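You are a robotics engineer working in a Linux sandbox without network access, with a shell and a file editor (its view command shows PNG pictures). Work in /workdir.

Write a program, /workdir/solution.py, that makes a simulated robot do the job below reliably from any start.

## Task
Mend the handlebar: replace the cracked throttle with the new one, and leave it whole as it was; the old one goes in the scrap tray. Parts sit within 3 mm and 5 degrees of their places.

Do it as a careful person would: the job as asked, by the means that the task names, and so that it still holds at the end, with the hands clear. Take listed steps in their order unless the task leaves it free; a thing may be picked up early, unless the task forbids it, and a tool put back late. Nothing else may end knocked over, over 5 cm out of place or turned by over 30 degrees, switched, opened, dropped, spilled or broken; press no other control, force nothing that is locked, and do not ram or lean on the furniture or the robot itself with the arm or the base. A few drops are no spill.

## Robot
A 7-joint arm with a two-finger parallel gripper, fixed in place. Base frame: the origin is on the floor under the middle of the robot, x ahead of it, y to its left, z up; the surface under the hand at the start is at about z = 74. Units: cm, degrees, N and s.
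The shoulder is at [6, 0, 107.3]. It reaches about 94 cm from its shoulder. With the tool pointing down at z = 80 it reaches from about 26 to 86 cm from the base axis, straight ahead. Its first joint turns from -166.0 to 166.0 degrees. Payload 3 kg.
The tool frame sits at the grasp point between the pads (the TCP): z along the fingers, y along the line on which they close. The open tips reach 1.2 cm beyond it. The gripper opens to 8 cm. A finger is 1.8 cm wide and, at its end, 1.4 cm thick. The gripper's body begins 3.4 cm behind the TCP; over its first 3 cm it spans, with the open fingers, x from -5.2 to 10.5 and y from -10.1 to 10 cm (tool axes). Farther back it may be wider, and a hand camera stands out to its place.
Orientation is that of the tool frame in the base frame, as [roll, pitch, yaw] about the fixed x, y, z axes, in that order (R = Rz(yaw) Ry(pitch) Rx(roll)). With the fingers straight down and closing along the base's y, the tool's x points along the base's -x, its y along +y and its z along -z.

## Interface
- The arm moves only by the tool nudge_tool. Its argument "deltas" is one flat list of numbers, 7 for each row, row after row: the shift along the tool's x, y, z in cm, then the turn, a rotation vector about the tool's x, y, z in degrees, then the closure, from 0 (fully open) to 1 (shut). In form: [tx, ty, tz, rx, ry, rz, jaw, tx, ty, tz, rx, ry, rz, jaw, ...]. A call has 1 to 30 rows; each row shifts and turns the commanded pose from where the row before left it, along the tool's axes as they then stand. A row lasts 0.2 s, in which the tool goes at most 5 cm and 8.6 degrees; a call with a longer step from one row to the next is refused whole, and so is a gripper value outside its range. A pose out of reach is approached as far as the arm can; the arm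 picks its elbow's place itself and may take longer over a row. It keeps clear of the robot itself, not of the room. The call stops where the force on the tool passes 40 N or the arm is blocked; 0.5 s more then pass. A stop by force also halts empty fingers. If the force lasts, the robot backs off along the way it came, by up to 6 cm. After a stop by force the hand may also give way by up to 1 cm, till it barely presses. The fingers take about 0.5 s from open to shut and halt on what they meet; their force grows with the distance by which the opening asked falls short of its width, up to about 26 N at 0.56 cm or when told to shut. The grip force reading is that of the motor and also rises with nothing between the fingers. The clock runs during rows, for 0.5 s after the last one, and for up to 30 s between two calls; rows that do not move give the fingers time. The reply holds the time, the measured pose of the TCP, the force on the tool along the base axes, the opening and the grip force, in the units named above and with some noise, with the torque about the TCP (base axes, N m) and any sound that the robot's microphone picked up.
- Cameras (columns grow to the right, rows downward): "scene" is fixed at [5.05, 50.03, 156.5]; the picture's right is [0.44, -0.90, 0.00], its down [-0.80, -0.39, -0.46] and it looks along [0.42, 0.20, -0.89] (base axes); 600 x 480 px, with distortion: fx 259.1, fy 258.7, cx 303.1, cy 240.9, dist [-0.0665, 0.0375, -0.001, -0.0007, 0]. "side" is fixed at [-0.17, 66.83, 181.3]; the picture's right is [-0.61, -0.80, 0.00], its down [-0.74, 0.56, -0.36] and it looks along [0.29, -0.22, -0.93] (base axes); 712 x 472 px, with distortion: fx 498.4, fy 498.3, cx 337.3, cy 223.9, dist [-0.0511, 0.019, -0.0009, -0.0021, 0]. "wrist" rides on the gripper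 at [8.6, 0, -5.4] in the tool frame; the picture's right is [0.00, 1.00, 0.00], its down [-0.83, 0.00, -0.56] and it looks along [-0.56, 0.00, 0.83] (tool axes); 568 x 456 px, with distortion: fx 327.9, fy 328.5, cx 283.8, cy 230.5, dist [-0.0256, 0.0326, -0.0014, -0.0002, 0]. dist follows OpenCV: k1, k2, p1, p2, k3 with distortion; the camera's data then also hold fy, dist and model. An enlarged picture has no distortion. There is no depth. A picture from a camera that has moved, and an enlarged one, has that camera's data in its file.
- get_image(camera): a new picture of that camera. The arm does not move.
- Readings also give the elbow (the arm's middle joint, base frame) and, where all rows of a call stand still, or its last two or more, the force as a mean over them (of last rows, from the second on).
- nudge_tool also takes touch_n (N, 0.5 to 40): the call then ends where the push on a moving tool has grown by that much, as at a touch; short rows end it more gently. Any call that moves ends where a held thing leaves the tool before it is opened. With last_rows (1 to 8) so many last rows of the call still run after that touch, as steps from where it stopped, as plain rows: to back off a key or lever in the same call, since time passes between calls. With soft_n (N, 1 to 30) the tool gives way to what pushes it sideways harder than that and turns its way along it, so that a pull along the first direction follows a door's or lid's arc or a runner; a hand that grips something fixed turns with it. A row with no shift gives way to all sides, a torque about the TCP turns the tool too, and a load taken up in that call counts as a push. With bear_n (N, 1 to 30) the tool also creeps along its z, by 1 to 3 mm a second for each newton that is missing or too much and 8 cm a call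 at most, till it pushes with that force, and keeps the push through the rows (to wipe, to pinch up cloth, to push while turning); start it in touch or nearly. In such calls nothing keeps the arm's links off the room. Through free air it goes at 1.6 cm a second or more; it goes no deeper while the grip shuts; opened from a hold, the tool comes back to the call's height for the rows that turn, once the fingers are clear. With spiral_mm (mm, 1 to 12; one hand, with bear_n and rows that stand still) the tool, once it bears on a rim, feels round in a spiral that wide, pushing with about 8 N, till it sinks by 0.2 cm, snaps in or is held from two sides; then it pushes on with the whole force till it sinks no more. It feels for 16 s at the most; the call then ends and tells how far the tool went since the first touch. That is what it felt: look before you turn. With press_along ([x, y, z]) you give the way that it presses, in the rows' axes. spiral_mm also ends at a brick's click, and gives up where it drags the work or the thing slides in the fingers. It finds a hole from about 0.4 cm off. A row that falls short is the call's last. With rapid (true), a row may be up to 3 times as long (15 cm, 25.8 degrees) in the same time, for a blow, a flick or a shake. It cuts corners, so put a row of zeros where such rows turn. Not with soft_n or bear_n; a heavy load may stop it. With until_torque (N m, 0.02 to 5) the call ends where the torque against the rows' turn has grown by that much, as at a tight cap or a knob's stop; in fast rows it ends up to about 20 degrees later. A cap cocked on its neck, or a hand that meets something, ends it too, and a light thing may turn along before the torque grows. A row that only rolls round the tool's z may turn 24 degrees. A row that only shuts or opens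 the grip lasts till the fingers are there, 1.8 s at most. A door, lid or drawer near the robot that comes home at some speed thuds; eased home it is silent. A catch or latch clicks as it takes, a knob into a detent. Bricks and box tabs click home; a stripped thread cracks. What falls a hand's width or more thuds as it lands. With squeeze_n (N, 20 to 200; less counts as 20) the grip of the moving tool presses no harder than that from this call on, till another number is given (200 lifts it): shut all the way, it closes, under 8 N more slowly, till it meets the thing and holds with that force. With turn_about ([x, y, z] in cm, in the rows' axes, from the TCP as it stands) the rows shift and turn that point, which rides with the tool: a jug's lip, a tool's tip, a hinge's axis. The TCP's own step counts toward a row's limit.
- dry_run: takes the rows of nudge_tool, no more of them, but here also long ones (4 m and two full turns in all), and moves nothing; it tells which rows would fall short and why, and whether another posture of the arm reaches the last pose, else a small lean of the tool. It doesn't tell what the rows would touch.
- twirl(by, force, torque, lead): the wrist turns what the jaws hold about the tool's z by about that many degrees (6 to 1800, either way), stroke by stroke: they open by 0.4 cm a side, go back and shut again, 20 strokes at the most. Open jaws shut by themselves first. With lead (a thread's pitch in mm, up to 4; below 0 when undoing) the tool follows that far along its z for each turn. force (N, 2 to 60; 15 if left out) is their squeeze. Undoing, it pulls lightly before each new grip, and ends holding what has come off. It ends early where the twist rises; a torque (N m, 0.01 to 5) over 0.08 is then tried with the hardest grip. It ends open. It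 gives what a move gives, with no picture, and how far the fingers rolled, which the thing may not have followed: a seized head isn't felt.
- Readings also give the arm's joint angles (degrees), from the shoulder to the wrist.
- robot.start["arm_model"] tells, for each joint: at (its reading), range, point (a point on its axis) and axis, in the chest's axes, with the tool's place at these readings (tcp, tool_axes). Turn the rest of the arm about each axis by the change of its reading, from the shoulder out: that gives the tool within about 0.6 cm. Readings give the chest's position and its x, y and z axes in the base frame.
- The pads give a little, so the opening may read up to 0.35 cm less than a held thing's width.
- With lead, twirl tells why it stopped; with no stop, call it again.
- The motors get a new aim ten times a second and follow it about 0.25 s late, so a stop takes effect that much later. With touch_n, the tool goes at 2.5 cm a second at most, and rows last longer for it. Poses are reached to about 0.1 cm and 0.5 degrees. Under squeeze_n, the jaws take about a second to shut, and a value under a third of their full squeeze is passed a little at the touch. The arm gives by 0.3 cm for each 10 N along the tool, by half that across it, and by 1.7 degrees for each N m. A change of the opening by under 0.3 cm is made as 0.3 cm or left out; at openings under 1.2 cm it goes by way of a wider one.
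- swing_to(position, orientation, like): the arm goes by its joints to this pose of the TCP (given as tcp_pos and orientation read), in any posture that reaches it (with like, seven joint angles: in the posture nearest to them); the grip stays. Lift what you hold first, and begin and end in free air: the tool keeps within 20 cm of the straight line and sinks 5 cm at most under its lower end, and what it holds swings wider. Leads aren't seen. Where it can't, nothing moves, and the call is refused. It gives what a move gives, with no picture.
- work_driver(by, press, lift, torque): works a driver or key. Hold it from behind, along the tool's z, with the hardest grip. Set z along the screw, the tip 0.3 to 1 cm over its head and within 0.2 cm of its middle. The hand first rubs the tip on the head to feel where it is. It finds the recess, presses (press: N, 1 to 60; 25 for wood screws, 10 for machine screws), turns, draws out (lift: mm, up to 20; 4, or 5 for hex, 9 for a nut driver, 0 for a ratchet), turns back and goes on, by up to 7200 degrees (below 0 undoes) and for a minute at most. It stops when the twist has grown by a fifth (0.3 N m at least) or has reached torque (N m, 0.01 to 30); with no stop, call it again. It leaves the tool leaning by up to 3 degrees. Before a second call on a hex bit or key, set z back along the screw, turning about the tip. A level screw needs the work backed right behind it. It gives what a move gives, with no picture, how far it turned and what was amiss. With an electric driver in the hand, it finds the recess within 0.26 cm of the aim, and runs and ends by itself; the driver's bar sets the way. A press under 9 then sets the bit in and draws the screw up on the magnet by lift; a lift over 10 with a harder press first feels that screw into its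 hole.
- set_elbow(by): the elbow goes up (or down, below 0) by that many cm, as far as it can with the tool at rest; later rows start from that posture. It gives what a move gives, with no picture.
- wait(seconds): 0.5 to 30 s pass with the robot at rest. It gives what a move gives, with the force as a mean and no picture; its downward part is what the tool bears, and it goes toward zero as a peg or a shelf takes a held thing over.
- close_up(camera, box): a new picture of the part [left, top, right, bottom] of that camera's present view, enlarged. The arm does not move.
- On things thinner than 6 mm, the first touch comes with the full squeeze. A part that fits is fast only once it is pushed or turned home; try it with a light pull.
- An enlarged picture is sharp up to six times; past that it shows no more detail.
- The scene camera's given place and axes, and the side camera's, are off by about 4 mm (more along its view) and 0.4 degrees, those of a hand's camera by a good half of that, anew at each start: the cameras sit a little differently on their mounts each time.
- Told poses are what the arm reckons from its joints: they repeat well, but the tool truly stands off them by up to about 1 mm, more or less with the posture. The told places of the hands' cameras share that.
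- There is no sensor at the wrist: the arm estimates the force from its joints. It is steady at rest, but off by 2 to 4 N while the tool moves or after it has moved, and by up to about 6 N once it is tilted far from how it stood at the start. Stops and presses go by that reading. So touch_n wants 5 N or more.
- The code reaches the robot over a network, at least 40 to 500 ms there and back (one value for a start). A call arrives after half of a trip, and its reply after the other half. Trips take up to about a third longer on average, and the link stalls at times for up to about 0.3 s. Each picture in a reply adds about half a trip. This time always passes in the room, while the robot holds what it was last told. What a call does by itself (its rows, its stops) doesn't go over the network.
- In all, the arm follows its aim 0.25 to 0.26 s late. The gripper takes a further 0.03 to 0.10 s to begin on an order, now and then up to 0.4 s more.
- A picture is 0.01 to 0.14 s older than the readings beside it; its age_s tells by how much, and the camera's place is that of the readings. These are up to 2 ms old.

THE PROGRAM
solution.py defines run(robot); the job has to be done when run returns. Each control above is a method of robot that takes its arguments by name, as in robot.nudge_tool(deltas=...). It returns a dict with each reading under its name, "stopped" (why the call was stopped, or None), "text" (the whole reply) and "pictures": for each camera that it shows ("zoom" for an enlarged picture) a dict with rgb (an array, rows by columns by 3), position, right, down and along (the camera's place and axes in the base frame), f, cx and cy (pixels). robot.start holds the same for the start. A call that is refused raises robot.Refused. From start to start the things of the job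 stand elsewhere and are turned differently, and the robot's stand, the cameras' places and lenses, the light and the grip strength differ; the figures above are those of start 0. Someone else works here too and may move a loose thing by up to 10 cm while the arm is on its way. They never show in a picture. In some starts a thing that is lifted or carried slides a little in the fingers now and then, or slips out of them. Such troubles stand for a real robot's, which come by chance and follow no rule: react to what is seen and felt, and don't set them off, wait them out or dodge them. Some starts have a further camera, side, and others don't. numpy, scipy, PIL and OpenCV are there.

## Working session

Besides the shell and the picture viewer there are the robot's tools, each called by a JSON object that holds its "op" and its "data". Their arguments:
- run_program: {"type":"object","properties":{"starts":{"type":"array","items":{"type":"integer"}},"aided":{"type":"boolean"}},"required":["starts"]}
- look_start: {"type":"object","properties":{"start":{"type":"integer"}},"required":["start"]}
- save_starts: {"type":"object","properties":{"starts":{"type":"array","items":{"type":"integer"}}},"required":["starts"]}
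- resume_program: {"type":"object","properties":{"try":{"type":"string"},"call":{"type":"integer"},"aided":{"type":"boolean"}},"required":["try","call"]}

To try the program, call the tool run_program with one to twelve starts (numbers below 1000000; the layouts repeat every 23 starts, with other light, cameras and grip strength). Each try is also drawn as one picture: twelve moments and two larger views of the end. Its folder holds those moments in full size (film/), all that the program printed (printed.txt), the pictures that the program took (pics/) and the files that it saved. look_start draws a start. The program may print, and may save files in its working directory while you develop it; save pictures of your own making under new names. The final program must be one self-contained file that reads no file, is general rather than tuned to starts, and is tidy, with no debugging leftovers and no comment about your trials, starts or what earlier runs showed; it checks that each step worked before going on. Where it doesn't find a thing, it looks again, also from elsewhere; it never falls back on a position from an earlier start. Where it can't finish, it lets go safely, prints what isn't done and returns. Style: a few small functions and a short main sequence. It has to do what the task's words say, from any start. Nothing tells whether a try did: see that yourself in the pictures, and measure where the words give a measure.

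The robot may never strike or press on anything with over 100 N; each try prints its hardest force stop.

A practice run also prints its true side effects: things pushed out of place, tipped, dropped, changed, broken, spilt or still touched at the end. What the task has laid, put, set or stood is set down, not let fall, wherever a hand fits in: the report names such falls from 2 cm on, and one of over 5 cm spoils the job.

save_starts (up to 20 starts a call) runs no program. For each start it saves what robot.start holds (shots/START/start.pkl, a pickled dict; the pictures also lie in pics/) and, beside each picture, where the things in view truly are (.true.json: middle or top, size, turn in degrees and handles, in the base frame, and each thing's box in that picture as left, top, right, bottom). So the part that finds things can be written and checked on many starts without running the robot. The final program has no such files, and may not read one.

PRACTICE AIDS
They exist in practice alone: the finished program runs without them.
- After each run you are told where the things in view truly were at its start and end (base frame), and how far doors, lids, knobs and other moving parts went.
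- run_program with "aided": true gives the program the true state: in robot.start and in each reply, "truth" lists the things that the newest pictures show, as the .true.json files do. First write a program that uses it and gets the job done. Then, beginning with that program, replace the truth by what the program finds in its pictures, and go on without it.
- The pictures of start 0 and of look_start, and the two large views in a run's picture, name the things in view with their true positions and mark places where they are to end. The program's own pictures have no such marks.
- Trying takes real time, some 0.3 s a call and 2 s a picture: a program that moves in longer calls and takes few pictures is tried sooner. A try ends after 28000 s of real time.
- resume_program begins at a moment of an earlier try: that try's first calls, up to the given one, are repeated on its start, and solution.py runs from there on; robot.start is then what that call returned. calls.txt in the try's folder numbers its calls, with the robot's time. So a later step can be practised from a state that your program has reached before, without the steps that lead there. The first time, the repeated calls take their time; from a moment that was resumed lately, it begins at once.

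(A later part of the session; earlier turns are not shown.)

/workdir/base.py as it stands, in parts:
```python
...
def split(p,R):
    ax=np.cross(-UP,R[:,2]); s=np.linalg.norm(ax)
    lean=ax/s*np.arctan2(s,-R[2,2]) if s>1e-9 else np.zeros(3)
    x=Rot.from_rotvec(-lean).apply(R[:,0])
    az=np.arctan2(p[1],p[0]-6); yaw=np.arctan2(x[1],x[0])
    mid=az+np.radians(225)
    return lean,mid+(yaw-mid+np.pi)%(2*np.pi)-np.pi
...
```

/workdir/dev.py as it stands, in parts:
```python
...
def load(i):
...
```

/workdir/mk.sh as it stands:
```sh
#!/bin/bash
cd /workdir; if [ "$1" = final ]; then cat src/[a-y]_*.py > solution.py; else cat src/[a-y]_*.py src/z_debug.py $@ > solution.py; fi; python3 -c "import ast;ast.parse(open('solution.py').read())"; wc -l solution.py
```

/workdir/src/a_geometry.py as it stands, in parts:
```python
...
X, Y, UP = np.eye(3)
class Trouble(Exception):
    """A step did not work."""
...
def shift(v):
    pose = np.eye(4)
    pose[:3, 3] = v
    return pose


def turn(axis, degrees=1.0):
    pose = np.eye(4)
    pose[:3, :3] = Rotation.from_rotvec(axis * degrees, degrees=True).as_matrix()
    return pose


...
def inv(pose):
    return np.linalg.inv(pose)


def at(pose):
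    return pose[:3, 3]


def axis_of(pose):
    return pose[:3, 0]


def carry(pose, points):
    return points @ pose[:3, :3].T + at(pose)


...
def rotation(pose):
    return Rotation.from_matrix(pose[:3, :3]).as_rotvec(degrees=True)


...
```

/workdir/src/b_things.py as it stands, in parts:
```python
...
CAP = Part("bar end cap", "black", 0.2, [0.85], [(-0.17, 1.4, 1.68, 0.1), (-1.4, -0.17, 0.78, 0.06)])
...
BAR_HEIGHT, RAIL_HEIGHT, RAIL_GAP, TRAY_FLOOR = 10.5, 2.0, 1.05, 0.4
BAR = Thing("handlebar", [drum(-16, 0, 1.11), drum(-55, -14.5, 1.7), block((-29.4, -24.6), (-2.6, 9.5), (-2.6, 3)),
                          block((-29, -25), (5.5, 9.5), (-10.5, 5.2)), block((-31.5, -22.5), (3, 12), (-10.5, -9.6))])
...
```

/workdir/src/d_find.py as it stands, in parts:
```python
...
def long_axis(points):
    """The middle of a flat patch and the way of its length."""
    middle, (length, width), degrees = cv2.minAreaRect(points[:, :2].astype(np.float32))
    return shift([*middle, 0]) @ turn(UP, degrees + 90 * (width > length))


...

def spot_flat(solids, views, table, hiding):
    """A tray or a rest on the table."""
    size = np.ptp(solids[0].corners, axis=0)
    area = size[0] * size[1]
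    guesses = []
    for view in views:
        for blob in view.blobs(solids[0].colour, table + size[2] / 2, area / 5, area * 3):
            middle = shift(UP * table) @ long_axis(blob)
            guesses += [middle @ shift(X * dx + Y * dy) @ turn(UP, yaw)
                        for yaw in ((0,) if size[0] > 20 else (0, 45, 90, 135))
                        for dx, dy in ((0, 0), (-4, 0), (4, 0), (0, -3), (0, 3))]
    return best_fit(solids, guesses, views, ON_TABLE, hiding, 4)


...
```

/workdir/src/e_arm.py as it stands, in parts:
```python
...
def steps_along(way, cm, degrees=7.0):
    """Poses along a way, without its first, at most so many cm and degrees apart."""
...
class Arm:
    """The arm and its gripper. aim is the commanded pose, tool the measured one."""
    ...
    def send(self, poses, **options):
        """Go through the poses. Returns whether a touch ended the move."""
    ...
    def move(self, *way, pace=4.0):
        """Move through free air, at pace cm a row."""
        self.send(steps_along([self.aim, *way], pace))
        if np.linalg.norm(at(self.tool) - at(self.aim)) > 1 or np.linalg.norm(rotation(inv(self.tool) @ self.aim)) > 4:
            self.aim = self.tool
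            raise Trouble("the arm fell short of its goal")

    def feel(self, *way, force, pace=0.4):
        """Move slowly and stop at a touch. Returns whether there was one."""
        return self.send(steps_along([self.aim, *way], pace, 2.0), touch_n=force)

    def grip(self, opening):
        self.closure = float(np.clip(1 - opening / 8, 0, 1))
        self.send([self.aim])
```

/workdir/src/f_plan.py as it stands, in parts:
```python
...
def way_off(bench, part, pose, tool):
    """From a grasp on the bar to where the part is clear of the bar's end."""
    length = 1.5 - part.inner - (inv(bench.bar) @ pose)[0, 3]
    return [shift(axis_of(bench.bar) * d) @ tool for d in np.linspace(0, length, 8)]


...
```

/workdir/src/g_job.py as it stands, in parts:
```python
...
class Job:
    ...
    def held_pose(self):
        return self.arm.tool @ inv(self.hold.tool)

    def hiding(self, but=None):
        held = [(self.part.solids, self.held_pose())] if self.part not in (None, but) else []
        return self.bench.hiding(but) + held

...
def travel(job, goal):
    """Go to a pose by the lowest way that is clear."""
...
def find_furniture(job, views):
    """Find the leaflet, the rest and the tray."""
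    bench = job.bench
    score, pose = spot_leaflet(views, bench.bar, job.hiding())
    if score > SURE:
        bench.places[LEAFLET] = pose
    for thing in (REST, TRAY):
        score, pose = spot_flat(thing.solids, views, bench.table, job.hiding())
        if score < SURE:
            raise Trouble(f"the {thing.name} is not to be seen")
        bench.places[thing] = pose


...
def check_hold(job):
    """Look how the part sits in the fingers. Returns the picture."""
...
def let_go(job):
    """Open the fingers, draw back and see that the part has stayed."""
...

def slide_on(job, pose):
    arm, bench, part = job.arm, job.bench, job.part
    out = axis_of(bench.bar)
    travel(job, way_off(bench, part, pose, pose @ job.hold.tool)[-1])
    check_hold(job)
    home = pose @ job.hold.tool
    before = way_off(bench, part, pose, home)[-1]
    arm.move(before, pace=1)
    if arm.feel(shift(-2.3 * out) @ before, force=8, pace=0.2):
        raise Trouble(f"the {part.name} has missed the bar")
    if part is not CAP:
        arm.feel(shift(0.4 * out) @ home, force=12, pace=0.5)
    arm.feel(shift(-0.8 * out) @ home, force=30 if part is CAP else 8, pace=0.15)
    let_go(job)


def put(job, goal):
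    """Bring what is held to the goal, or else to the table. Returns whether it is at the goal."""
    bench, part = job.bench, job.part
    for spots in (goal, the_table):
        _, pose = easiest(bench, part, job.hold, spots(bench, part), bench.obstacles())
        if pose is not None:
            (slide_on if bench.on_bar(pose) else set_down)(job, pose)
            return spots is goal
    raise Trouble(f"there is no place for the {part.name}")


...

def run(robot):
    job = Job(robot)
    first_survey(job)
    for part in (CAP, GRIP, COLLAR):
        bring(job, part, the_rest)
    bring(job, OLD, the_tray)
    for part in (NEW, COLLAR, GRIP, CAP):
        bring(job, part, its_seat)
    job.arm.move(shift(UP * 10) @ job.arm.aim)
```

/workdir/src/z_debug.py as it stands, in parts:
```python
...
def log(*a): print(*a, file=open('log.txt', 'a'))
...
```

View /workdir/runs/011_start18/film.png

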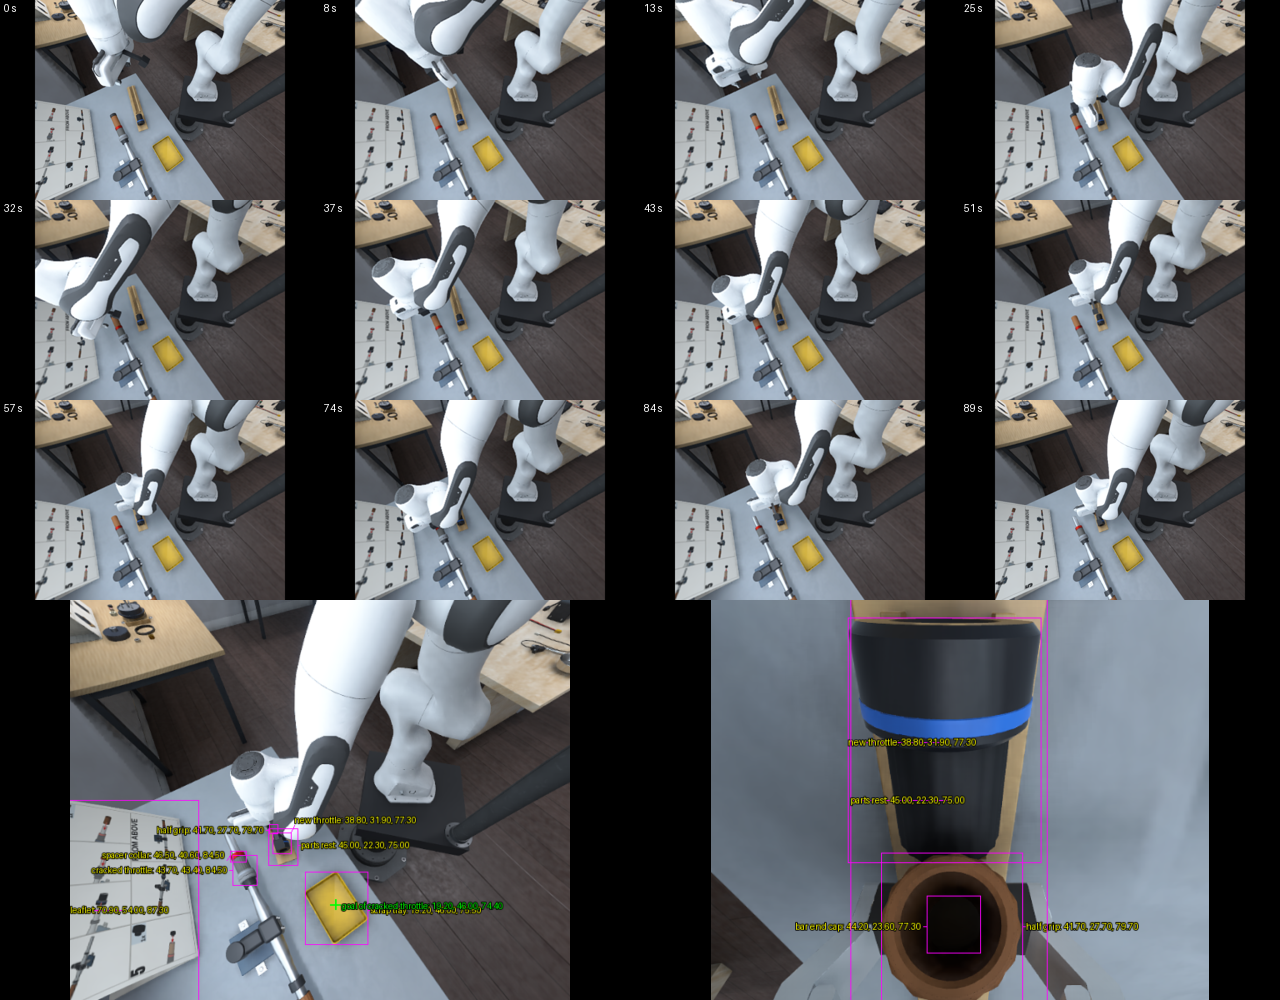

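```bash
cd /workdir; python3 - <<'EOF'
s=open('src/d_find.py').read()
s=s.replace('''def spot_flat(solids, views, table, hiding):
    """A tray or a rest on the table."""''','''def spot_flat(solids, views, table, way, hiding):
    """A tray or a rest on the table, whose length points more or less that way."""''')
s=s.replace('''            middle = shift(UP * table) @ long_axis(blob)
''','''            middle = shift(UP * table) @ long_axis(blob)
            middle = middle @ turn(UP, 180 * (axis_of(middle) @ way < 0))
''')
open('src/d_find.py','w').write(s)
s=open('src/g_job.py').read()
s=s.replace("spot_flat(thing.solids, views, bench.table, job.hiding())","spot_flat(thing.solids, views, bench.table, axis_of(bench.places.get(thing, bench.bar)), job.hiding())")
open('src/g_job.py','w').write(s)
EOF
./mk.sh
```

```text
952 solution.py
```

{"op": "run_program", "data": {"starts": [18], "aided": true}}

```text
start 18: the program ran to its end; ended at 187 s after 110 calls; force stops 0; side effects: hb collar is still touched; picture: runs/012_start18/film.png
truly, at the start (base frame, cm): new throttle middle [39.1, 31.4, 77.3], turned -57.0 degrees; spacer collar middle [46.5, 40.6, 84.5], turned 45.0 degrees; half grip middle [49.3, 37.8, 84.5], turned 135.0 degrees; bar end cap middle [51.8, 35.3, 84.5], turned 135.0 degrees; cracked throttle middle [43.7, 43.4, 84.5], turned -45.0 degrees; scrap tray top [19.2, 46.0, 74.4], turned -45.0 degrees; parts rest middle [45.3, 22.0, 75.0], turned -57.0 degrees
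truly, at the end (base frame, cm): new throttle middle [43.7, 43.4, 84.5], turned 44.0 degrees; spacer collar middle [52.2, 35.0, 84.2], turned 80.0 degrees; half grip middle [47.0, 19.5, 77.2], turned 33.0 degrees; bar end cap middle [53.4, 9.7, 77.3], turned 108.0 degrees; cracked throttle middle [19.5, 45.9, 76.5], turned 175.0 degrees; scrap tray top [19.2, 46.0, 74.4], turned -45.0 degrees; parts rest middle [45.4, 22.0, 75.0], turned -57.0 degrees; leaflet middle [70.9, 54.0, 87.3], turned -53.0 degrees; scrap tray middle [19.2, 46.0, 75.5], turned -45.0 degrees
T187: the spacer collar has missed the bar
~~~~~~~~~~~~~~~~~~~~~~~~~~~~~~~~~~~~~~~~~^^^^^^^^^^^
  File "solution.py", line 921, in g
    try: out = f(*a, **k)
               ~^^^^^^^^^
  File "solution.py", line 855, in slide_on
    raise Trouble(f"the {part.name} has missed the bar")
<run_path>.Trouble: the spacer collar has missed the bar
```

```bash
cd /workdir; sed -n '62,200p' runs/012_start18/log.txt | grep -v '^  File\|^    [a-z]*(\|~~\|try:' | sed "s/\['mean force[^]]*\]'\]//; s/the force on the tool changed by as much as was asked.*/TOUCH/" | cut -c1-200
```

```text
pick_up spacer collar the_rest
  #52 84s tcp [  7.91 -14.72   0.18] err [0.05 0.   0.01] F [ 0. -1. -2.] op 5.21 q [ -0.  24. -98.]  
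  #53 86s tcp [-7.07  0.05  7.64] err [-0.03  0.05  0.04] F [ 2. -0. -1.] op 5.21 q [ -4.  43. -87.]  
check_part spacer collar
    seen spacer collar [-7.33  0.02  0.  ] ax[ 1. -0. -0.] score 0.93 truth err [ 0.06  0.07 -0.  ]
  #55 88s tcp [-6.9   0.04  5.15] err [0.08 0.02 0.05] F [ 1. -0. -1.] op 5.21 q [ -5.  40. -87.]  
  #56 91s tcp [-6.92  0.03  0.35] err [0.06 0.   0.05] F [ 1. -1.  1.] op 5.21 q [ -5.  34. -87.] {'touch_n': 8} 
  #57 92s tcp [-6.92 -0.02  0.35] err [ 0.06 -0.04  0.05] F [ 1. -2.  0.] op 3.48 q [ -6.  34. -87.]  
check_hold
    held spacer collar in tool [-0.38 -0.08  0.25] ax [1.   0.   0.01] at [-7.3   0.07  0.1 ] ax[ 1.   -0.   -0.01] score 0.74 truth err [0.16 0.04 0.1 ]
  #59 96s tcp [2.63 0.01 0.3 ] err [ 0.08 -0.01  0.  ] F [-0. -0. -1.] op 3.48 q [ -5.  35. -96.]  
set_down 
  #60 99s tcp [ 16.65 -16.56   0.43] err [ 0.12  0.02 -0.  ] F [ 0. -0. -1.] op 3.48 q [  -1.   26. -108.]  
check_hold
    held spacer collar in tool [-0.41 -0.05  0.31] ax [1.   0.01 0.01] at [ 16.26 -16.43   0.12] ax[ 0.98 -0.21 -0.01] score 0.84 truth err [0.05 0.04 0.07]
  #62 101s tcp [ 16.68 -16.5   -4.02] err [ 0.12  0.05 -0.01] F [ 0. -1. -1.] op 3.48 q [  -1.   19. -108.]  
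  #63 102s tcp [ 16.66 -16.49  -6.01] err [ 0.09  0.07 -0.  ] F [ 0.  0. -1.] op 3.48 q [  -2.   17. -107.] {'touch_n': 8} 
  #64 104s tcp [ 16.71 -16.5   -6.62] err [0.13 0.06 0.99] F [ 1. -1.  1.] op 3.48 q [  -2.   16. -107.] {'touch_n': 5} ['stopped in row 5: TOUCH
let_go
  #65 105s tcp [ 16.71 -16.5   -6.61] err [ 0.   -0.    0.01] F [ 1. -0. -1.] op 5.18 q [  -2.   16. -107.]  
  #66 107s tcp [ 16.69 -16.52   0.71] err [ 0.03 -0.03  0.03] F [ 1. -0. -1.] op 5.18 q [  -2.   26. -107.]  
check_part spacer collar
    seen spacer collar [ 16.27 -16.46  -7.01] ax[ 0.98 -0.2   0.  ] score 1.00 truth err [0.07 0.02 0.04]
pick_up cracked throttle the_tray
  #68 109s tcp [ 16.7  -16.51   0.7 ] err [ 0.05 -0.02  0.02] F [ 1. -0. -1.] op 5.18 q [  -2.   26. -107.]  
  #69 112s tcp [-10.7    0.02   7.61] err [0.   0.02 0.01] F [ 2. -0. -1.] op 5.18 q [ -7.  43. -82.]  
check_part cracked throttle
    seen cracked throttle [-11.32   0.03   0.  ] ax[1. 0. 0.] score 0.91 truth err [ 0.03  0.07 -0.01]
  #71 113s tcp [-10.73  -0.01   5.06] err [-0.01 -0.04 -0.04] F [ 2. -1. -2.] op 5.18 q [ -8.  40. -81.]  
  #72 116s tcp [-10.75  -0.02   0.28] err [-0.02 -0.05 -0.02] F [ 1.  1. -0.] op 5.18 q [ -9.  34. -80.] {'touch_n': 8} 
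  #73 117s tcp [-10.75  -0.02   0.27] err [-0.02 -0.05 -0.03] F [ 1.  1. -0.] op 3.4 q [ -9.  34. -80.]  
check_hold
    held cracked throttle in tool [-0.6  -0.08  0.25] ax [1.   0.   0.01] at [-11.35   0.06   0.02] ax[ 1.   -0.   -0.01] score 0.77 truth err [0.   0.1  0.01]
  #75 124s tcp [ 5.15 -0.03  0.26] err [-0.14 -0.06 -0.04] F [ 0. -1. -2.] op 3.4 q [ -8.  35. -97.]  
set_down 
  #76 129s tcp [-30.17 -15.3   -0.33] err [-0.06 -0.07  0.02] F [ 1. -1. -2.] op 3.4 q [ -17.   26. -110.]  
check_hold
    held cracked throttle in tool [-0.58 -0.08  0.34] ax [ 1.   -0.01  0.01] at [-30.52 -15.77  -0.68] ax[0.48 0.88 0.  ] score 0.74 truth err [ 0.01  0.02 -0.04]
  #78 131s tcp [-30.13 -15.24  -4.74] err [-0.05 -0.04  0.02] F [ 1.  0. -1.] op 3.4 q [ -25.   21. -104.]  
  #79 133s tcp [-30.16 -15.21  -6.71] err [-0.08 -0.03  0.05] F [ 1. -1. -3.] op 3.4 q [ -28.   19. -102.] {'touch_n': 8} 
  #80 134s tcp [-30.16 -15.24  -7.52] err [-0.08 -0.06  0.84] F [ 1. -1. -1.] op 3.4 q [ -29.   18. -101.] {'touch_n': 5} ['stopped in row 6: TOUCH
let_go
  #81 136s tcp [-30.16 -15.24  -7.52] err [0. 0. 0.] F [ 0. -1. -2.] op 5.1 q [ -29.   18. -101.]  
  #82 138s tcp [-30.1  -15.33  -0.27] err [ 0.08 -0.04 -0.05] F [-0. -0. -2.] op 5.1 q [ -18.   26. -109.]  
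check_part cracked throttle
    seen cracked throttle [-30.23 -15.3   -7.92] ax[ 0.49  0.87 -0.08] score 0.98 truth err [0.04 0.07 0.03]
pick_up new throttle its_seat
  #84 139s tcp [-30.13 -15.32  -0.28] err [ 0.04 -0.04 -0.06] F [-0. -0. -2.] op 5.1 q [ -18.   26. -109.]  
  #85 142s tcp [ -4.13 -12.1    0.35] err [ 0.02  0.03 -0.04] F [ 1.  0. -2.] op 5.1 q [ -5.  25. -79.]  
check_part new throttle
    seen new throttle [ -6.14 -11.68  -7.1 ] ax[ 0.98 -0.21  0.01] score 1.00 truth err [0.   0.11 0.1 ]
  #87 143s tcp [ -4.22 -12.05  -2.06] err [-0.    0.03 -0.08] F [ 0.  1. -1.] op 5.1 q [ -8.  21. -76.]  
  #88 146s tcp [ -4.15 -12.07  -6.87] err [ 0.04  0.02 -0.09] F [ 1.  0. -1.] op 5.1 q [-13.  14. -73.] {'touch_n': 8} 
  #89 148s tcp [ -4.17 -12.07  -6.88] err [ 0.02  0.02 -0.1 ] F [ 1.  1. -1.] op 3.4 q [-13.  15. -72.]  
  #90 150s tcp [ -4.2  -12.02   0.43] err [ 0.03  0.05 -0.09] F [-0.  1. -4.] op 3.4 q [ -6.  25. -77.]  
slide_on 
  #91 153s tcp [6.67 0.1  0.11] err [-0.03  0.1  -0.19] F [ 0.  0. -1.] op 3.4 q [ -6.  36. -99.]  
check_hold
    held new throttle in tool [-2.01 -0.08  0.13] ax [ 1.   -0.   -0.01] at [ 4.66  0.19 -0.01] ax[ 1. -0.  0.] score 1.00 truth err [0.1  0.04 0.11]
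  #93 154s tcp [ 6.71 -0.07  0.  ] err [-0.    0.01 -0.12] F [ 0.  1. -1.] op 3.4 q [ -6.  35. -99.]  
  #94 157s tcp [ 4.4  -0.03  0.09] err [-0.02  0.05 -0.03] F [ 2. -2.  0.] op 3.4 q [ -6.  35. -98.] {'touch_n': 8} 
  #95 163s tcp [-8.86 -0.01  0.23] err [0.03 0.07 0.11] F [ 2. -3.  3.] op 3.4 q [ -9.  34. -83.] {'touch_n': 12} 
  #96 166s tcp [-9.28 -0.05  0.23] err [0.81 0.04 0.11] F [ 2. -2. -1.] op 3.4 q [ -9.  34. -82.] {'touch_n': 8} ['stopped in row 7: TOUCH
let_go
  #97 166s tcp [-9.3  -0.04  0.11] err [-0.02  0.01 -0.12] F [ 1. -2. -1.] op 5.1 q [ -9.  34. -82.]  
  #98 168s tcp [-9.32  0.01  7.38] err [-0.07  0.05 -0.15] F [ 0.  0. -2.] op 5.1 q [ -6.  43. -84.]  
check_part new throttle
    seen new throttle [-11.25   0.03   0.09] ax[1. 0. 0.] score 0.78 truth err [0.1  0.07 0.08]
pick_up spacer collar its_seat
  #100 170s tcp [-9.32  0.01  7.37] err [-0.07  0.05 -0.16] F [ 0.  0. -2.] op 5.1 q [ -6.  43. -84.]  
  #101 172s tcp [ 16.67 -16.47   0.38] err [ 0.06  0.06 -0.21] F [ 1. -1. -1.] op 5.1 q [  -1.   26. -108.]  
check_part spacer collar
    seen spacer collar [ 16.27 -16.46  -6.98] ax[ 0.98 -0.21 -0.  ] score 1.00 truth err [0.07 0.01 0.07]
  #103 174s tcp [ 16.6  -16.49  -2.03] err [-0.02  0.05 -0.15] F [ 3. -1.  0.] op 5.1 q [  -2.   23. -107.]  
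  #104 177s tcp [ 16.55 -16.5   -6.84] err [-0.06  0.03 -0.16] F [ 1. -0.  1.] op 5.1 q [  -2.   16. -107.] {'touch_n': 8} 
  #105 178s tcp [ 16.54 -16.51  -6.87] err [-0.07  0.03 -0.19] F [ 1. -0.  1.] op 3.51 q [  -2.   16. -107.]  
  #106 181s tcp [ 16.61 -16.5    0.45] err [-0.03  0.03 -0.17] F [ 0. -1. -1.] op 3.51 q [  -1.   26. -108.]  
slide_on 
  #107 183s tcp [2.5  0.01 0.09] err [-0.05  0.01 -0.21] F [ 2.  0. -2.] op 3.51 q [ -6.  35. -96.]  
check_hold
    held spacer collar in tool [-0.26 -0.07  0.07] ax [1.   0.02 0.01] at [2.25 0.08 0.02] ax[ 1.   -0.02 -0.01] score 0.88 truth err [0.09 0.06 0.04]
  #109 184s tcp [ 2.42 -0.   -0.12] err [-0.04  0.06 -0.19] F [ 1.  1. -2.] op 3.51 q [ -7.  34. -96.]  
  #110 187s tcp [ 0.93 -0.04 -0.2 ] err [ 0.78  0.02 -0.27] F [ 1. -1. -3.] op 3.51 q [ -7.  34. -94.] {'touch_n': 8} ['stopped in row 12: TOUCH
TROUBLE the spacer collar has missed the bar
Traceback (most recent call last):
<run_path>.Trouble: the spacer collar has missed the bar
```

```bash
cd /workdir; grep -o "stopped in row.*" runs/009_start0/log.txt | head -1; sed -n '107,112p' runs/012_start18/calls.txt | cut -c1-150; python3 - <<'EOF'
s=open('src/e_arm.py').read()
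s=s.replace('''        self.send(steps_along([self.aim, *way], pace))
        if np.linalg.norm(at(self.tool) - at(self.aim)) > 1 or np.linalg.norm(rotation(inv(self.tool) @ self.aim)) > 4:
            self.aim = self.tool
            raise Trouble("the arm fell short of its goal")
''','''        self.send(steps_along([self.aim, *way], pace))
        miss, self.aim = inv(self.tool) @ self.aim, self.tool
        if np.linalg.norm(at(miss)) > 1 or np.linalg.norm(rotation(miss)) > 4:
            raise Trouble("the arm fell short of its goal")
''')
open('src/e_arm.py','w').write(s)
import pickle,numpy as np
S=pickle.load(open('runs/012_start18/state.pkl','rb'))
open('x2.py','w').write('''
def run(robot):
    bar=np.array(%s)
    arm=Arm(robot); arm.closure=1.0
    R=bar[:3,:3]; T0=arm.tool
    def P(u,n,z): T=T0.copy(); T[:3,3]=carry(bar,np.array([u,n,z+0.07])); return T
    for n,z in [(0,-.2),(0,-.1),(0,0),(0,.1),(0,.2),(0,.3),(0,.4),(-.3,.05),(-.2,.05),(-.1,.05),(.1,.05),(.2,.05)]:
        arm.move(P(1.6,n,z),pace=.5); arm.move(P(1.5,n,z),pace=.5); e=carry(inv(bar),at(arm.tool))
        t=arm.feel(P(0,n,z),force=8,pace=.2)
        print(n,z,'from',e[1:]-[0,.07],t,carry(inv(bar),at(arm.tool))-[0,0,.07],(np.array(arm.reading['force'])@R).round())
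        arm.move(shift(R[:,0]*1.2)@arm.aim,pace=.5)
'''%S['places']['handlebar'].round(5).tolist())
EOF
./mk.sh x2.py
```

```text
stopped in row 14: the force on the tool changed by as much as was asked; the commanded pose now lies on the row's line, as far along as the tool got"]
107 183.1 s nudge_tool
108 183.3 s get_image
109 184.2 s nudge_tool
110 187.2 s nudge_tool
963 solution.py
```

{"op": "resume_program", "data": {"try": "012_start18", "call": 109, "aided": true}}

```text
start 18: the program ran to its end; ended at 248 s after 48 calls; force stops 0; side effects: hb collar is still touched; picture: runs/013_start18/film.png
truly, at the start (base frame, cm): new throttle middle [39.1, 31.4, 77.3], turned -57.0 degrees; spacer collar middle [46.5, 40.6, 84.5], turned 45.0 degrees; half grip middle [49.3, 37.8, 84.5], turned 135.0 degrees; bar end cap middle [51.8, 35.3, 84.5], turned 135.0 degrees; cracked throttle middle [43.7, 43.4, 84.5], turned -45.0 degrees; scrap tray top [19.2, 46.0, 74.4], turned -45.0 degrees; parts rest middle [45.3, 22.0, 75.0], turned -57.0 degrees
truly, at the end (base frame, cm): new throttle middle [43.7, 43.4, 84.5], turned 44.0 degrees; spacer collar middle [53.1, 34.4, 84.5], turned 28.0 degrees; half grip middle [47.0, 19.5, 77.2], turned 33.0 degrees; bar end cap middle [53.4, 9.7, 77.3], turned 108.0 degrees; cracked throttle middle [19.5, 45.9, 76.5], turned 175.0 degrees; scrap tray top [19.2, 46.0, 74.4], turned -45.0 degrees; parts rest middle [45.4, 22.0, 75.0], turned -57.0 degrees; leaflet middle [70.9, 54.0, 87.3], turned -53.0 degrees; scrap tray middle [19.2, 46.0, 75.5], turned -45.0 degrees
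0 -0.2 from [ 0.03 -0.25] False [-0.02 -0.07  0.02] [ 2. -1.  1.]
0 -0.1 from [-0.02 -0.09] True [ 0.86 -0.   -0.1 ] [ 1.  0. -1.]
0 0 from [ 0.03 -0.03] False [ 0.06 -0.04  0.01] [ 4. -3.  2.]
0 0.1 from [0.   0.17] False [-0.01 -0.02  0.07] [ 1. -1. -1.]
0 0.2 from [-0.05  0.21] False [ 0.04 -0.04  0.07] [ 2. -4. -3.]
0 0.3 from [0.07 0.28] False [ 0.08 -0.07  0.12] [ 4.  1. -6.]
0 0.4 from [0.03 0.44] True [0.93 0.09 0.47] [ 2.  0. -0.]
-0.3 0.05 from [-0.34  0.03] True [ 0.78 -0.16  0.11] [ 2.  2. -0.]
-0.2 0.05 from [-0.29  0.06] False [ 0.01 -0.07  0.05] [ 3. -0.  1.]
-0.1 0.05 from [-0.19  0.01] False [ 0.01 -0.04  0.06] [ 1.  0. -1.]
0.1 0.05 from [0.07 0.04] True [0.8  0.03 0.08] [ 1. -1. -1.]
0.2 0.05 from [0.2  0.06] True [0.81 0.06 0.06] [ 3. -2.  0.]
```

```bash
cd /workdir; python3 - <<'EOF'
s=open('x2.py').read()
a=s.index('    for n,z in')
s=s[:a]+'''    def rep(tag): print(tag,carry(inv(bar),at(arm.tool))-[0,-.06,.13],rotation(inv(T0)@arm.tool).round(1),(np.array(arm.reading['force'])@R).round(),'t',arm.reading['time_s'],[l[:150] for l in arm.reading['text'].split('\\n') if l.split(':')[0] not in _KEYS and 'mean force' not in l])
    def back():
        arm.aim=arm.tool; T=arm.aim.copy(); d=1.8-carry(inv(bar),at(T))[0]; arm.move(shift(R[:,0]*d)@T,pace=.5)
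    def to(n,z): arm.move(P(1.6,n-.06,z+.06),pace=.5); arm.move(P(1.3,n-.06,z+.06),pace=.5)
    for n,z in [(.15,0),(.25,0),(0,-.2),(0,.3)]:
        to(n,z); arm.feel(P(0,n-.06,z+.06),force=20,pace=.2); rep('plain20 %g %g'%(n,z)); back()
    for n,z in [(0,0),(.25,0),(0,-.3),(.3,.3),(-.45,0)]:
        to(n,z)
        arm.reading=robot.nudge_tool(deltas=[0,0,0,0,0,0,1]*2,bear_n=10,spiral_mm=5,press_along=[-1,0,0]); rep('spiral %g %g'%(n,z)); back()
'''
open('x2.py','w').write(s)
EOF
./mk.sh x2.py
```

```text
967 solution.py
```

{"op": "resume_program", "data": {"try": "012_start18", "call": 109, "aided": true}}

```text
start 18: the program ran to its end; ended at 291 s after 36 calls; force stops 0; side effects: hb collar is still touched; picture: runs/014_start18/film.png
truly, at the start (base frame, cm): new throttle middle [39.1, 31.4, 77.3], turned -57.0 degrees; spacer collar middle [46.5, 40.6, 84.5], turned 45.0 degrees; half grip middle [49.3, 37.8, 84.5], turned 135.0 degrees; bar end cap middle [51.8, 35.3, 84.5], turned 135.0 degrees; cracked throttle middle [43.7, 43.4, 84.5], turned -45.0 degrees; scrap tray top [19.2, 46.0, 74.4], turned -45.0 degrees; parts rest middle [45.3, 22.0, 75.0], turned -57.0 degrees
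truly, at the end (base frame, cm): new throttle middle [43.7, 43.4, 84.5], turned 44.0 degrees; spacer collar middle [52.9, 34.1, 84.4], turned 35.0 degrees; half grip middle [47.0, 19.5, 77.2], turned 33.0 degrees; cracked throttle middle [19.5, 45.9, 76.5], turned 175.0 degrees; scrap tray top [19.2, 46.0, 74.4], turned -45.0 degrees; parts rest middle [45.4, 22.0, 75.0], turned -57.0 degrees; leaflet middle [70.9, 54.0, 87.3], turned -53.0 degrees; scrap tray middle [19.2, 46.0, 75.5], turned -45.0 degrees
plain20 0.15 0 [-0.08  0.02  0.01] [-0.1  0.  -0. ] [ 3. -2. -3.] t 188.3 []
plain20 0.25 0 [0.04 0.04 0.02] [-0.2 -0.1 -0.1] [ 2. -5. -2.] t 193.7 []
plain20 0 -0.2 [-0.02 -0.01 -0.  ] [-0.  -0.1 -0. ] [ 4. -1.  3.] t 199.0 []
plain20 0 0.3 [-0.04 -0.02  0.09] [-0.1 -0.1 -0. ] [ 2.  1. -7.] t 204.4 []
spiral 0 0 [-6.69 -0.02  0.04] [ 0.1  0.  -0. ] [2. 4. 2.] t 220.3 []
spiral 0.25 0 [-6.71  0.    0.05] [0.2 0.2 0.6] [ 2.  0. -1.] t 235.4 ['the tool went since the first touch: [-5.42, 5.05, 0.02]']
spiral 0 -0.3 [-6.77 -0.01  0.04] [0.3 1.  0.5] [ 2.  1. -0.] t 252.8 ['the tool went since the first touch: [-5.31, 5.33, 0.3]']
spiral 0.3 0.3 [-6.74 -0.03  0.05] [0.1 0.1 0.1] [ 2. -1. -1.] t 270.4 ['the tool went since the first touch: [-5.52, 4.99, -0.32]']
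spiral -0.45 0 [-6.75 -0.02  0.01] [-0.   0.3  0.3] [ 2.  0. -1.] t 286.7 ['the tool went since the first touch: [-4.89, 5.46, 0.03]']
```

```bash
cd /workdir; python3 - <<'EOF'
s=open('src/e_arm.py').read()
s=s.replace('''    def grip(self, opening):''','''    def seek(self, way):
        """Push gently along a way, feeling round for the hole, and on till it goes no farther."""
        self.send([self.aim] * 2, bear_n=10, spiral_mm=5, press_along=[float(v) for v in way @ self.aim[:3, :3]])
        self.aim = self.tool

    def grip(self, opening):''')
open('src/e_arm.py','w').write(s)
s=open('src/g_job.py').read()
a=s.index('def slide_on'); b=s.index('def put(')
s=s[:a]+'''def slide_on(job, pose):
    arm, bench, part = job.arm, job.bench, job.part
    out = axis_of(bench.bar)

    def short():
        return (at(job.held_pose()) - at(pose)) @ out

    travel(job, way_off(bench, part, pose, pose @ job.hold.tool)[-1])
    check_hold(job)
    before = way_off(bench, part, pose, pose @ job.hold.tool)[-1]
    arm.move(before, pace=1)
    arm.move(shift(-out) @ before, pace=0.5)
    entry = short() - 0.5
    arm.seek(-out)
    if short() > entry - 0.5:
        raise Trouble(f"the {part.name} has missed the bar")
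    if short() > 0.6 and part is not CAP:
        arm.feel(shift((0.4 - short()) * out) @ arm.aim, force=15, pace=0.5)
    arm.feel(shift((-0.8 - short()) * out) @ arm.aim, force=30 if part is CAP else 10, pace=0.15)
    let_go(job)


'''+s[b:]
open('src/g_job.py','w').write(s)
EOF
./mk.sh; cat > lg.sh <<'EOF'
#!/bin/bash
# usage: lg.sh run from to
sed -n "${2:-1},${3:-9999}p" /workdir/runs/$1*/log.txt | grep -v '^  File\|^    [a-z_]*(\|~~\|try:' | sed "s/\['mean force[^]]*\]'\]//; s/the force on the tool changed by as much as was asked.*/TOUCH/; s/, 'spiral_mm.*}/}/" | cut -c1-${4:-200}
EOF
chmod +x lg.sh
```

```text
963 solution.py
```

{"op": "run_program", "data": {"starts": [18], "aided": true}}

```text
start 18: the program ran to its end; ended at 218 s after 122 calls; force stops 0; side effects: hb grip is still touched; picture: runs/015_start18/film.png
truly, at the start (base frame, cm): new throttle middle [39.1, 31.4, 77.3], turned -57.0 degrees; spacer collar middle [46.5, 40.6, 84.5], turned 45.0 degrees; half grip middle [49.3, 37.8, 84.5], turned 135.0 degrees; bar end cap middle [51.8, 35.3, 84.5], turned 135.0 degrees; cracked throttle middle [43.7, 43.4, 84.5], turned -45.0 degrees; scrap tray top [19.2, 46.0, 74.4], turned -45.0 degrees; parts rest middle [45.3, 22.0, 75.0], turned -57.0 degrees
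truly, at the end (base frame, cm): new throttle middle [43.7, 43.4, 84.5], turned 45.0 degrees; spacer collar middle [46.5, 40.6, 84.5], turned 45.0 degrees; half grip middle [50.5, 14.4, 77.2], turned 28.0 degrees; bar end cap middle [53.5, 9.8, 77.3], turned 77.0 degrees; cracked throttle middle [19.3, 45.4, 76.5], turned 94.0 degrees; scrap tray top [19.2, 46.0, 74.4], turned -45.0 degrees; parts rest middle [45.5, 22.1, 75.0], turned -57.0 degrees; leaflet middle [70.9, 54.0, 87.3], turned -53.0 degrees; scrap tray middle [19.2, 46.0, 75.5], turned -45.0 degrees
T218: the fingers have not closed on the half grip
oal)
    ~~~~~~~^^^^^^^^^^^^^^^^^
  File "solution.py", line 932, in g
    try: out = f(*a, **k)
               ~^^^^^^^^^
  File "solution.py", line 821, in pick_up
    raise Trouble(f"the fingers have not closed on the {part.name}")
<run_path>.Trouble: the fingers have not closed on the half grip
```

```bash
cd /workdir; grep -n "seen\|held" runs/015_start18/log.txt | cut -c1-190; ./lg.sh 015 128 | tail -42
```

```text
20:    seen bar end cap [0.2  0.   0.01] ax[1. 0. 0.] score 0.92 truth err [0.09 0.05 0.03]
25:    held bar end cap in tool [-0.71 -0.09  0.19] ax [ 1.    0.   -0.03] at [0.28 0.02 0.11] ax[ 1.   -0.    0.03] score 0.87 truth err [0.18 0.07 0.13]
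30:    held bar end cap in tool [-0.71 -0.06  0.16] ax [ 1.    0.   -0.03] at [ 19.6  -17.13   0.13] ax[ 0.98 -0.2   0.  ] score 0.79 truth err [ 0.08 -0.01  0.09]
38:    seen bar end cap [ 19.35 -17.12  -7.11] ax[ 0.98 -0.21 -0.01] score 0.81 truth err [0.05 0.07 0.15]
43:    seen half grip [-3.32  0.02 -0.01] ax[ 1. -0.  0.] score 0.81 truth err [0.11 0.06 0.  ]
48:    held half grip in tool [-0.05 -0.09  0.31] ax [ 1.    0.   -0.01] at [-3.33  0.08  0.03] ax[ 1.   -0.    0.01] score 0.84 truth err [0.03 0.06 0.04]
53:    held half grip in tool [-0.05 -0.11  0.28] ax [ 1.    0.   -0.01] at [ 14.11 -16.02  -0.08] ax[ 0.98 -0.21  0.  ] score 0.82 truth err [0.03 0.04 0.07]
61:    seen half grip [ 14.05 -16.01  -7.24] ax[ 0.98 -0.21  0.03] score 0.98 truth err [ 0.05 -0.03  0.11]
66:    seen spacer collar [-7.37  0.01 -0.  ] ax[ 1. -0. -0.] score 0.93 truth err [0.02 0.06 0.  ]
71:    held spacer collar in tool [-0.31 -0.13  0.22] ax [1.   0.01 0.01] at [-7.29  0.07  0.05] ax[ 1.   -0.01 -0.01] score 0.74 truth err [0.1  0.12 0.05]
76:    held spacer collar in tool [-0.33 -0.06  0.21] ax [1.   0.   0.01] at [  9.   -14.98   0.31] ax[ 0.98 -0.2   0.  ] score 0.81 truth err [0.08 0.   0.14]
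84:    seen spacer collar [  9.1  -14.92  -7.  ] ax[ 0.98 -0.2  -0.01] score 1.00 truth err [0.05 0.06 0.04]
89:    seen cracked throttle [-11.3    0.03   0.  ] ax[1. 0. 0.] score 0.92 truth err [ 0.05  0.07 -0.  ]
94:    held cracked throttle in tool [-0.6  -0.1   0.27] ax [1.   0.   0.01] at [-11.29   0.06   0.02] ax[ 1.    0.   -0.01] score 0.79 truth err [-0.01  0.02  0.02]
99:    held cracked throttle in tool [-0.53 -0.11  0.27] ax [1.   0.   0.01] at [-30.41 -15.72  -0.69] ax[1.   0.02 0.  ] score 0.87 truth err [0.06 0.13 0.07]
107:    seen cracked throttle [-29.98 -15.75  -7.93] ax[ 1.    0.02 -0.09] score 0.82 truth err [0.08 0.11 0.03]
112:    seen new throttle [ -6.18 -11.66  -7.14] ax[ 0.98 -0.21  0.01] score 1.00 truth err [-0.03  0.12  0.07]
120:    held new throttle in tool [-2.   -0.05  0.23] ax [ 1. -0. -0.] at [4.77 0.04 0.03] ax[ 1.   -0.    0.01] score 1.00 truth err [0.07 0.03 0.06]
130:    seen new throttle [-11.31   0.04   0.05] ax[ 1. -0.  0.] score 0.78 truth err [0.04 0.08 0.04]
135:    seen spacer collar [  9.11 -14.91  -6.99] ax[ 0.98 -0.21 -0.01] score 1.00 truth err [0.06 0.08 0.04]
143:    held spacer collar in tool [-0.29 -0.07  0.18] ax [ 1.   -0.01  0.01] at [2.28 0.1  0.11] ax[ 1.    0.01 -0.  ] score 0.87 truth err [0.12 0.08 0.13]
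152:    seen spacer collar [-7.34  0.02  0.05] ax[ 1. -0.  0.] score 0.93 truth err [0.05 0.07 0.05]
157:    seen half grip [ 14.06 -15.83  -7.27] ax[ 0.98 -0.21  0.03] score 0.99 truth err [-0.01  0.08  0.08]
  #99 174s tcp [-9.31 -0.11  7.5 ] err [-0.04 -0.04 -0.08] F [ 3. -1. -0.] op 5.1 q [ -8.  42. -82.]  
check_part new throttle
    seen new throttle [-11.31   0.04   0.05] ax[ 1. -0.  0.] score 0.78 truth err [0.04 0.08 0.04]
pick_up spacer collar its_seat
  #101 175s tcp [-9.32 -0.1   7.51] err [-0.01  0.01  0.01] F [ 3. -1. -0.] op 5.1 q [ -8.  43. -82.]  
  #102 177s tcp [  9.55 -14.95   0.6 ] err [ 0.08  0.08 -0.  ] F [ 1.  0. -1.] op 5.1 q [ -3.  25. -99.]  
check_part spacer collar
    seen spacer collar [  9.11 -14.91  -6.99] ax[ 0.98 -0.21 -0.01] score 1.00 truth err [0.06 0.08 0.04]
  #104 179s tcp [  9.46 -14.99  -1.93] err [-0.03  0.02 -0.03] F [ 1. -0. -1.] op 5.1 q [ -5.  21. -96.]  
  #105 182s tcp [  9.44 -14.92  -6.73] err [-0.01  0.06 -0.03] F [ 2.  0. -0.] op 5.1 q [ -9.  14. -93.] {'touch_n': 8} 
  #106 183s tcp [  9.45 -14.94  -6.73] err [ 0.    0.04 -0.03] F [ 2. -0. -0.] op 3.48 q [ -9.  14. -93.]  
  #107 185s tcp [  9.43 -15.01   0.59] err [-0.07  0.01 -0.01] F [ 2. -1. -2.] op 3.48 q [ -4.  25. -97.]  
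slide_on 
  #108 187s tcp [2.57 0.02 0.29] err [ 0.02  0.02 -0.01] F [ 1.  1. -2.] op 3.48 q [-10.  34. -93.]  
check_hold
    held spacer collar in tool [-0.29 -0.07  0.18] ax [ 1.   -0.01  0.01] at [2.28 0.1  0.11] ax[ 1.    0.01 -0.  ] score 0.87 truth err [0.12 0.08 0.13]
  #110 189s tcp [ 2.54 -0.08  0.22] err [ 0.04 -0.01  0.04] F [ 2. -0. -2.] op 3.48 q [-11.  35. -92.]  
  #111 190s tcp [ 1.45 -0.07  0.21] err [-0.04  0.01  0.03] F [ 2.  1. -1.] op 3.48 q [-11.  35. -91.]  
  #112 203s tcp [-6.53 -0.1   0.25] err [-7.98 -0.03  0.05] F [ 2.  1. -1.] op 3.48 q [-12.  34. -82.] {'bear_n': 10} 
  #113 205s tcp [-7.04 -0.07  0.24] err [ 0.87  0.03 -0.02] F [ 2. -0. -1.] op 3.48 q [-12.  34. -81.] {'touch_n': 10} ['stopped in row 9: TOUCH
let_go
  #114 206s tcp [-7.04 -0.07  0.24] err [0. 0. 0.] F [ 1. -0. -1.] op 5.18 q [-12.  34. -81.]  
  #115 208s tcp [-7.14 -0.07  7.53] err [-0.05 -0.   -0.01] F [ 1. -1. -1.] op 5.18 q [ -8.  43. -84.]  
check_part spacer collar
    seen spacer collar [-7.34  0.02  0.05] ax[ 1. -0.  0.] score 0.93 truth err [0.05 0.07 0.05]
pick_up half grip its_seat
  #117 210s tcp [-7.12 -0.07  7.51] err [ 0.01 -0.   -0.02] F [ 1. -1. -0.] op 4.78 q [ -8.  43. -84.]  
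  #118 212s tcp [ 13.97 -15.98   0.34] err [ 0.09 -0.04 -0.02] F [ 0. -0. -1.] op 4.78 q [  -7.   26. -100.]  
check_part half grip
    seen half grip [ 14.06 -15.83  -7.27] ax[ 0.98 -0.21  0.03] score 0.99 truth err [-0.01  0.08  0.08]
  #120 214s tcp [ 13.92 -15.7   -2.21] err [-0.01  0.09 -0.03] F [ 1. -0.  0.] op 4.78 q [ -9.  21. -98.]  
  #121 217s tcp [ 14.02 -15.83  -7.03] err [-0.03 -0.01 -0.06] F [ 1. -0.  0.] op 4.78 q [-13.  15. -94.] {'touch_n': 8} 
  #122 218s tcp [ 14.03 -15.84  -7.03] err [-0.02 -0.01 -0.06] F [ 1. -0.  0.] op 2.3 q [-13.  15. -94.]  
TROUBLE the fingers have not closed on the half grip
Traceback (most recent call last):
<run_path>.Trouble: the fingers have not closed on the half grip
```

```bash
cd /workdir; ls runs/015_start18/film; python3 - <<'EOF'
import cv2
im=cv2.imread('/workdir/runs/015_start18/film.png'); cv2.imwrite('/workdir/pics/m1.png',cv2.resize(im[600:,640:],None,fx=1.6,fy=1.6))
EOF
```

```text
00_0s.png
01_18s.png
02_32s.png
03_49s.png
04_69s.png
05_80s.png
06_100s.png
07_114s.png
08_135s.png
09_165s.png
10_185s.png
11_218s.png
```

View /workdir/pics/m1.png

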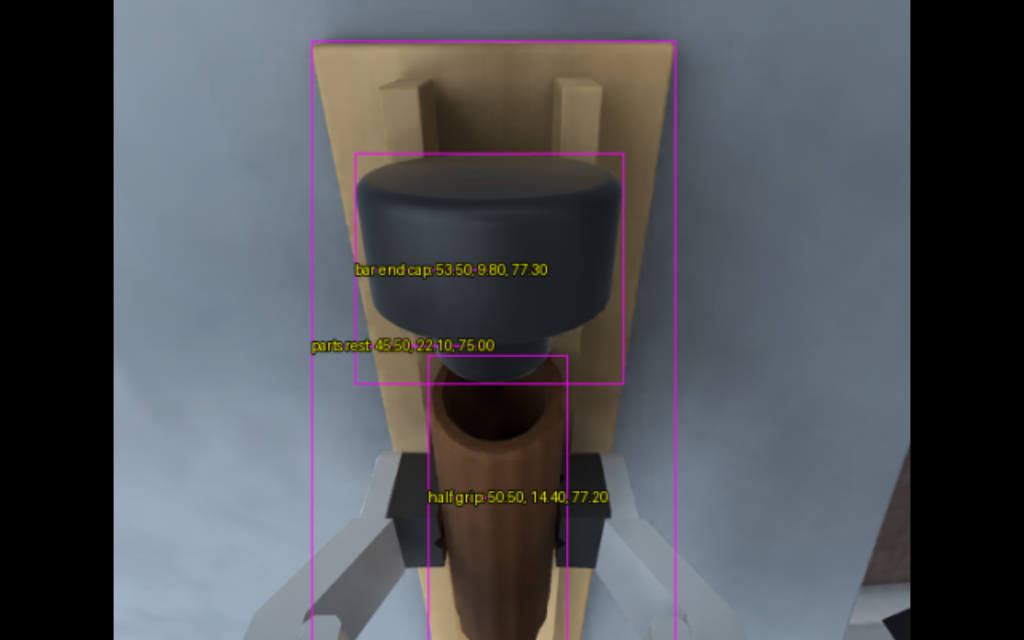

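```bash
cd /workdir; cat > x2.py <<'EOF'
def run(robot):
    arm=Arm(robot)
    for w in (3.2,3.1,3.0,2.9,2.8,2.6,2.4):
        arm.grip(w); arm.send([arm.aim]*3); print(w,arm.opening,arm.reading['grasp_force'],[l[:150] for l in arm.reading['text'].split('\n') if l.split(':')[0] not in _KEYS and 'mean force' not in l])
        robot.get_image(camera='wrist')
        arm.grip(4.4)
    arm.closure=1.; arm.send([arm.aim],squeeze_n=20); arm.send([arm.aim]*3); print('sq20',arm.opening,arm.reading['grasp_force'])
EOF
./mk.sh x2.py
```

```text
970 solution.py
```

{"op": "resume_program", "data": {"try": "015_start18", "call": 121, "aided": true}}

```text
start 18: the program crashed; ended at 225 s after 9 calls; force stops 0; side effects: hb grip is still touched; picture: runs/016_start18/film.png
truly, at the start (base frame, cm): new throttle middle [39.1, 31.4, 77.3], turned -57.0 degrees; spacer collar middle [46.5, 40.6, 84.5], turned 45.0 degrees; half grip middle [49.3, 37.8, 84.5], turned 135.0 degrees; bar end cap middle [51.8, 35.3, 84.5], turned 135.0 degrees; cracked throttle middle [43.7, 43.4, 84.5], turned -45.0 degrees; scrap tray top [19.2, 46.0, 74.4], turned -45.0 degrees; parts rest middle [45.3, 22.0, 75.0], turned -57.0 degrees
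truly, at the end (base frame, cm): new throttle middle [43.7, 43.4, 84.5], turned 45.0 degrees; spacer collar middle [46.5, 40.6, 84.5], turned 45.0 degrees; half grip middle [50.6, 14.3, 77.1], turned -149.0 degrees; bar end cap middle [53.5, 9.7, 77.3], turned 82.0 degrees; cracked throttle middle [19.3, 45.4, 76.5], turned 94.0 degrees; scrap tray top [19.2, 46.0, 74.4], turned -45.0 degrees; parts rest middle [45.5, 22.1, 75.0], turned -57.0 degrees; leaflet middle [70.9, 54.0, 87.3], turned -53.0 degrees; scrap tray middle [19.2, 46.0, 75.5], turned -45.0 degrees
3.2 3.21 0.2 []
3.1 3.13 1.1 []
T0: stopped in row 1: the held thing left the tool; the commanded pose is now the measured one
Traceback (most recent call last):
  File "solution.py", line 967, in run
    arm.grip(w); arm.send([arm.aim]*3); print(w,arm.opening,arm.reading['grasp_force'],[l[:150] for l in arm.reading['text'].split('\n') if l.split(':')[0] not in _KEYS and 'mean force' not in l])
    ~~~~~~~~^^^
  File "solution.py", line 508, in grip
    self.send([self.aim])
    ~~~~~~~~~^^^^^^^^^^^^
  File "solution.py", line 487, in send
    raise Trouble(self.reading["stopped"])
<run_path>.Trouble: stopped in row 1: the held thing left the tool; the commanded pose is now the measured one
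```

```bash
cd /workdir; cat > x2.py <<'EOF'
def run(robot):
    arm=Arm(robot)
    def tr(f):
        try: f()
        except Trouble: pass
    for w in (3.0,2.9,2.8,2.7,2.5,3.05):
        tr(lambda:arm.grip(w)); a=arm.opening; tr(lambda:arm.send([arm.aim]*3)); print(w,a,arm.opening,arm.reading['grasp_force'],[l[:150] for l in arm.reading['text'].split('\n') if l.split(':')[0] not in _KEYS and 'mean force' not in l])
        robot.get_image(camera='wrist')
        tr(lambda:arm.grip(4.4)); tr(lambda:arm.send([arm.aim]*3))
    arm.closure=1.; arm.send([arm.aim],squeeze_n=20); arm.send([arm.aim]*3); print('sq20',arm.opening,arm.reading['grasp_force'])
EOF
./mk.sh x2.py
```

```text
973 solution.py
```

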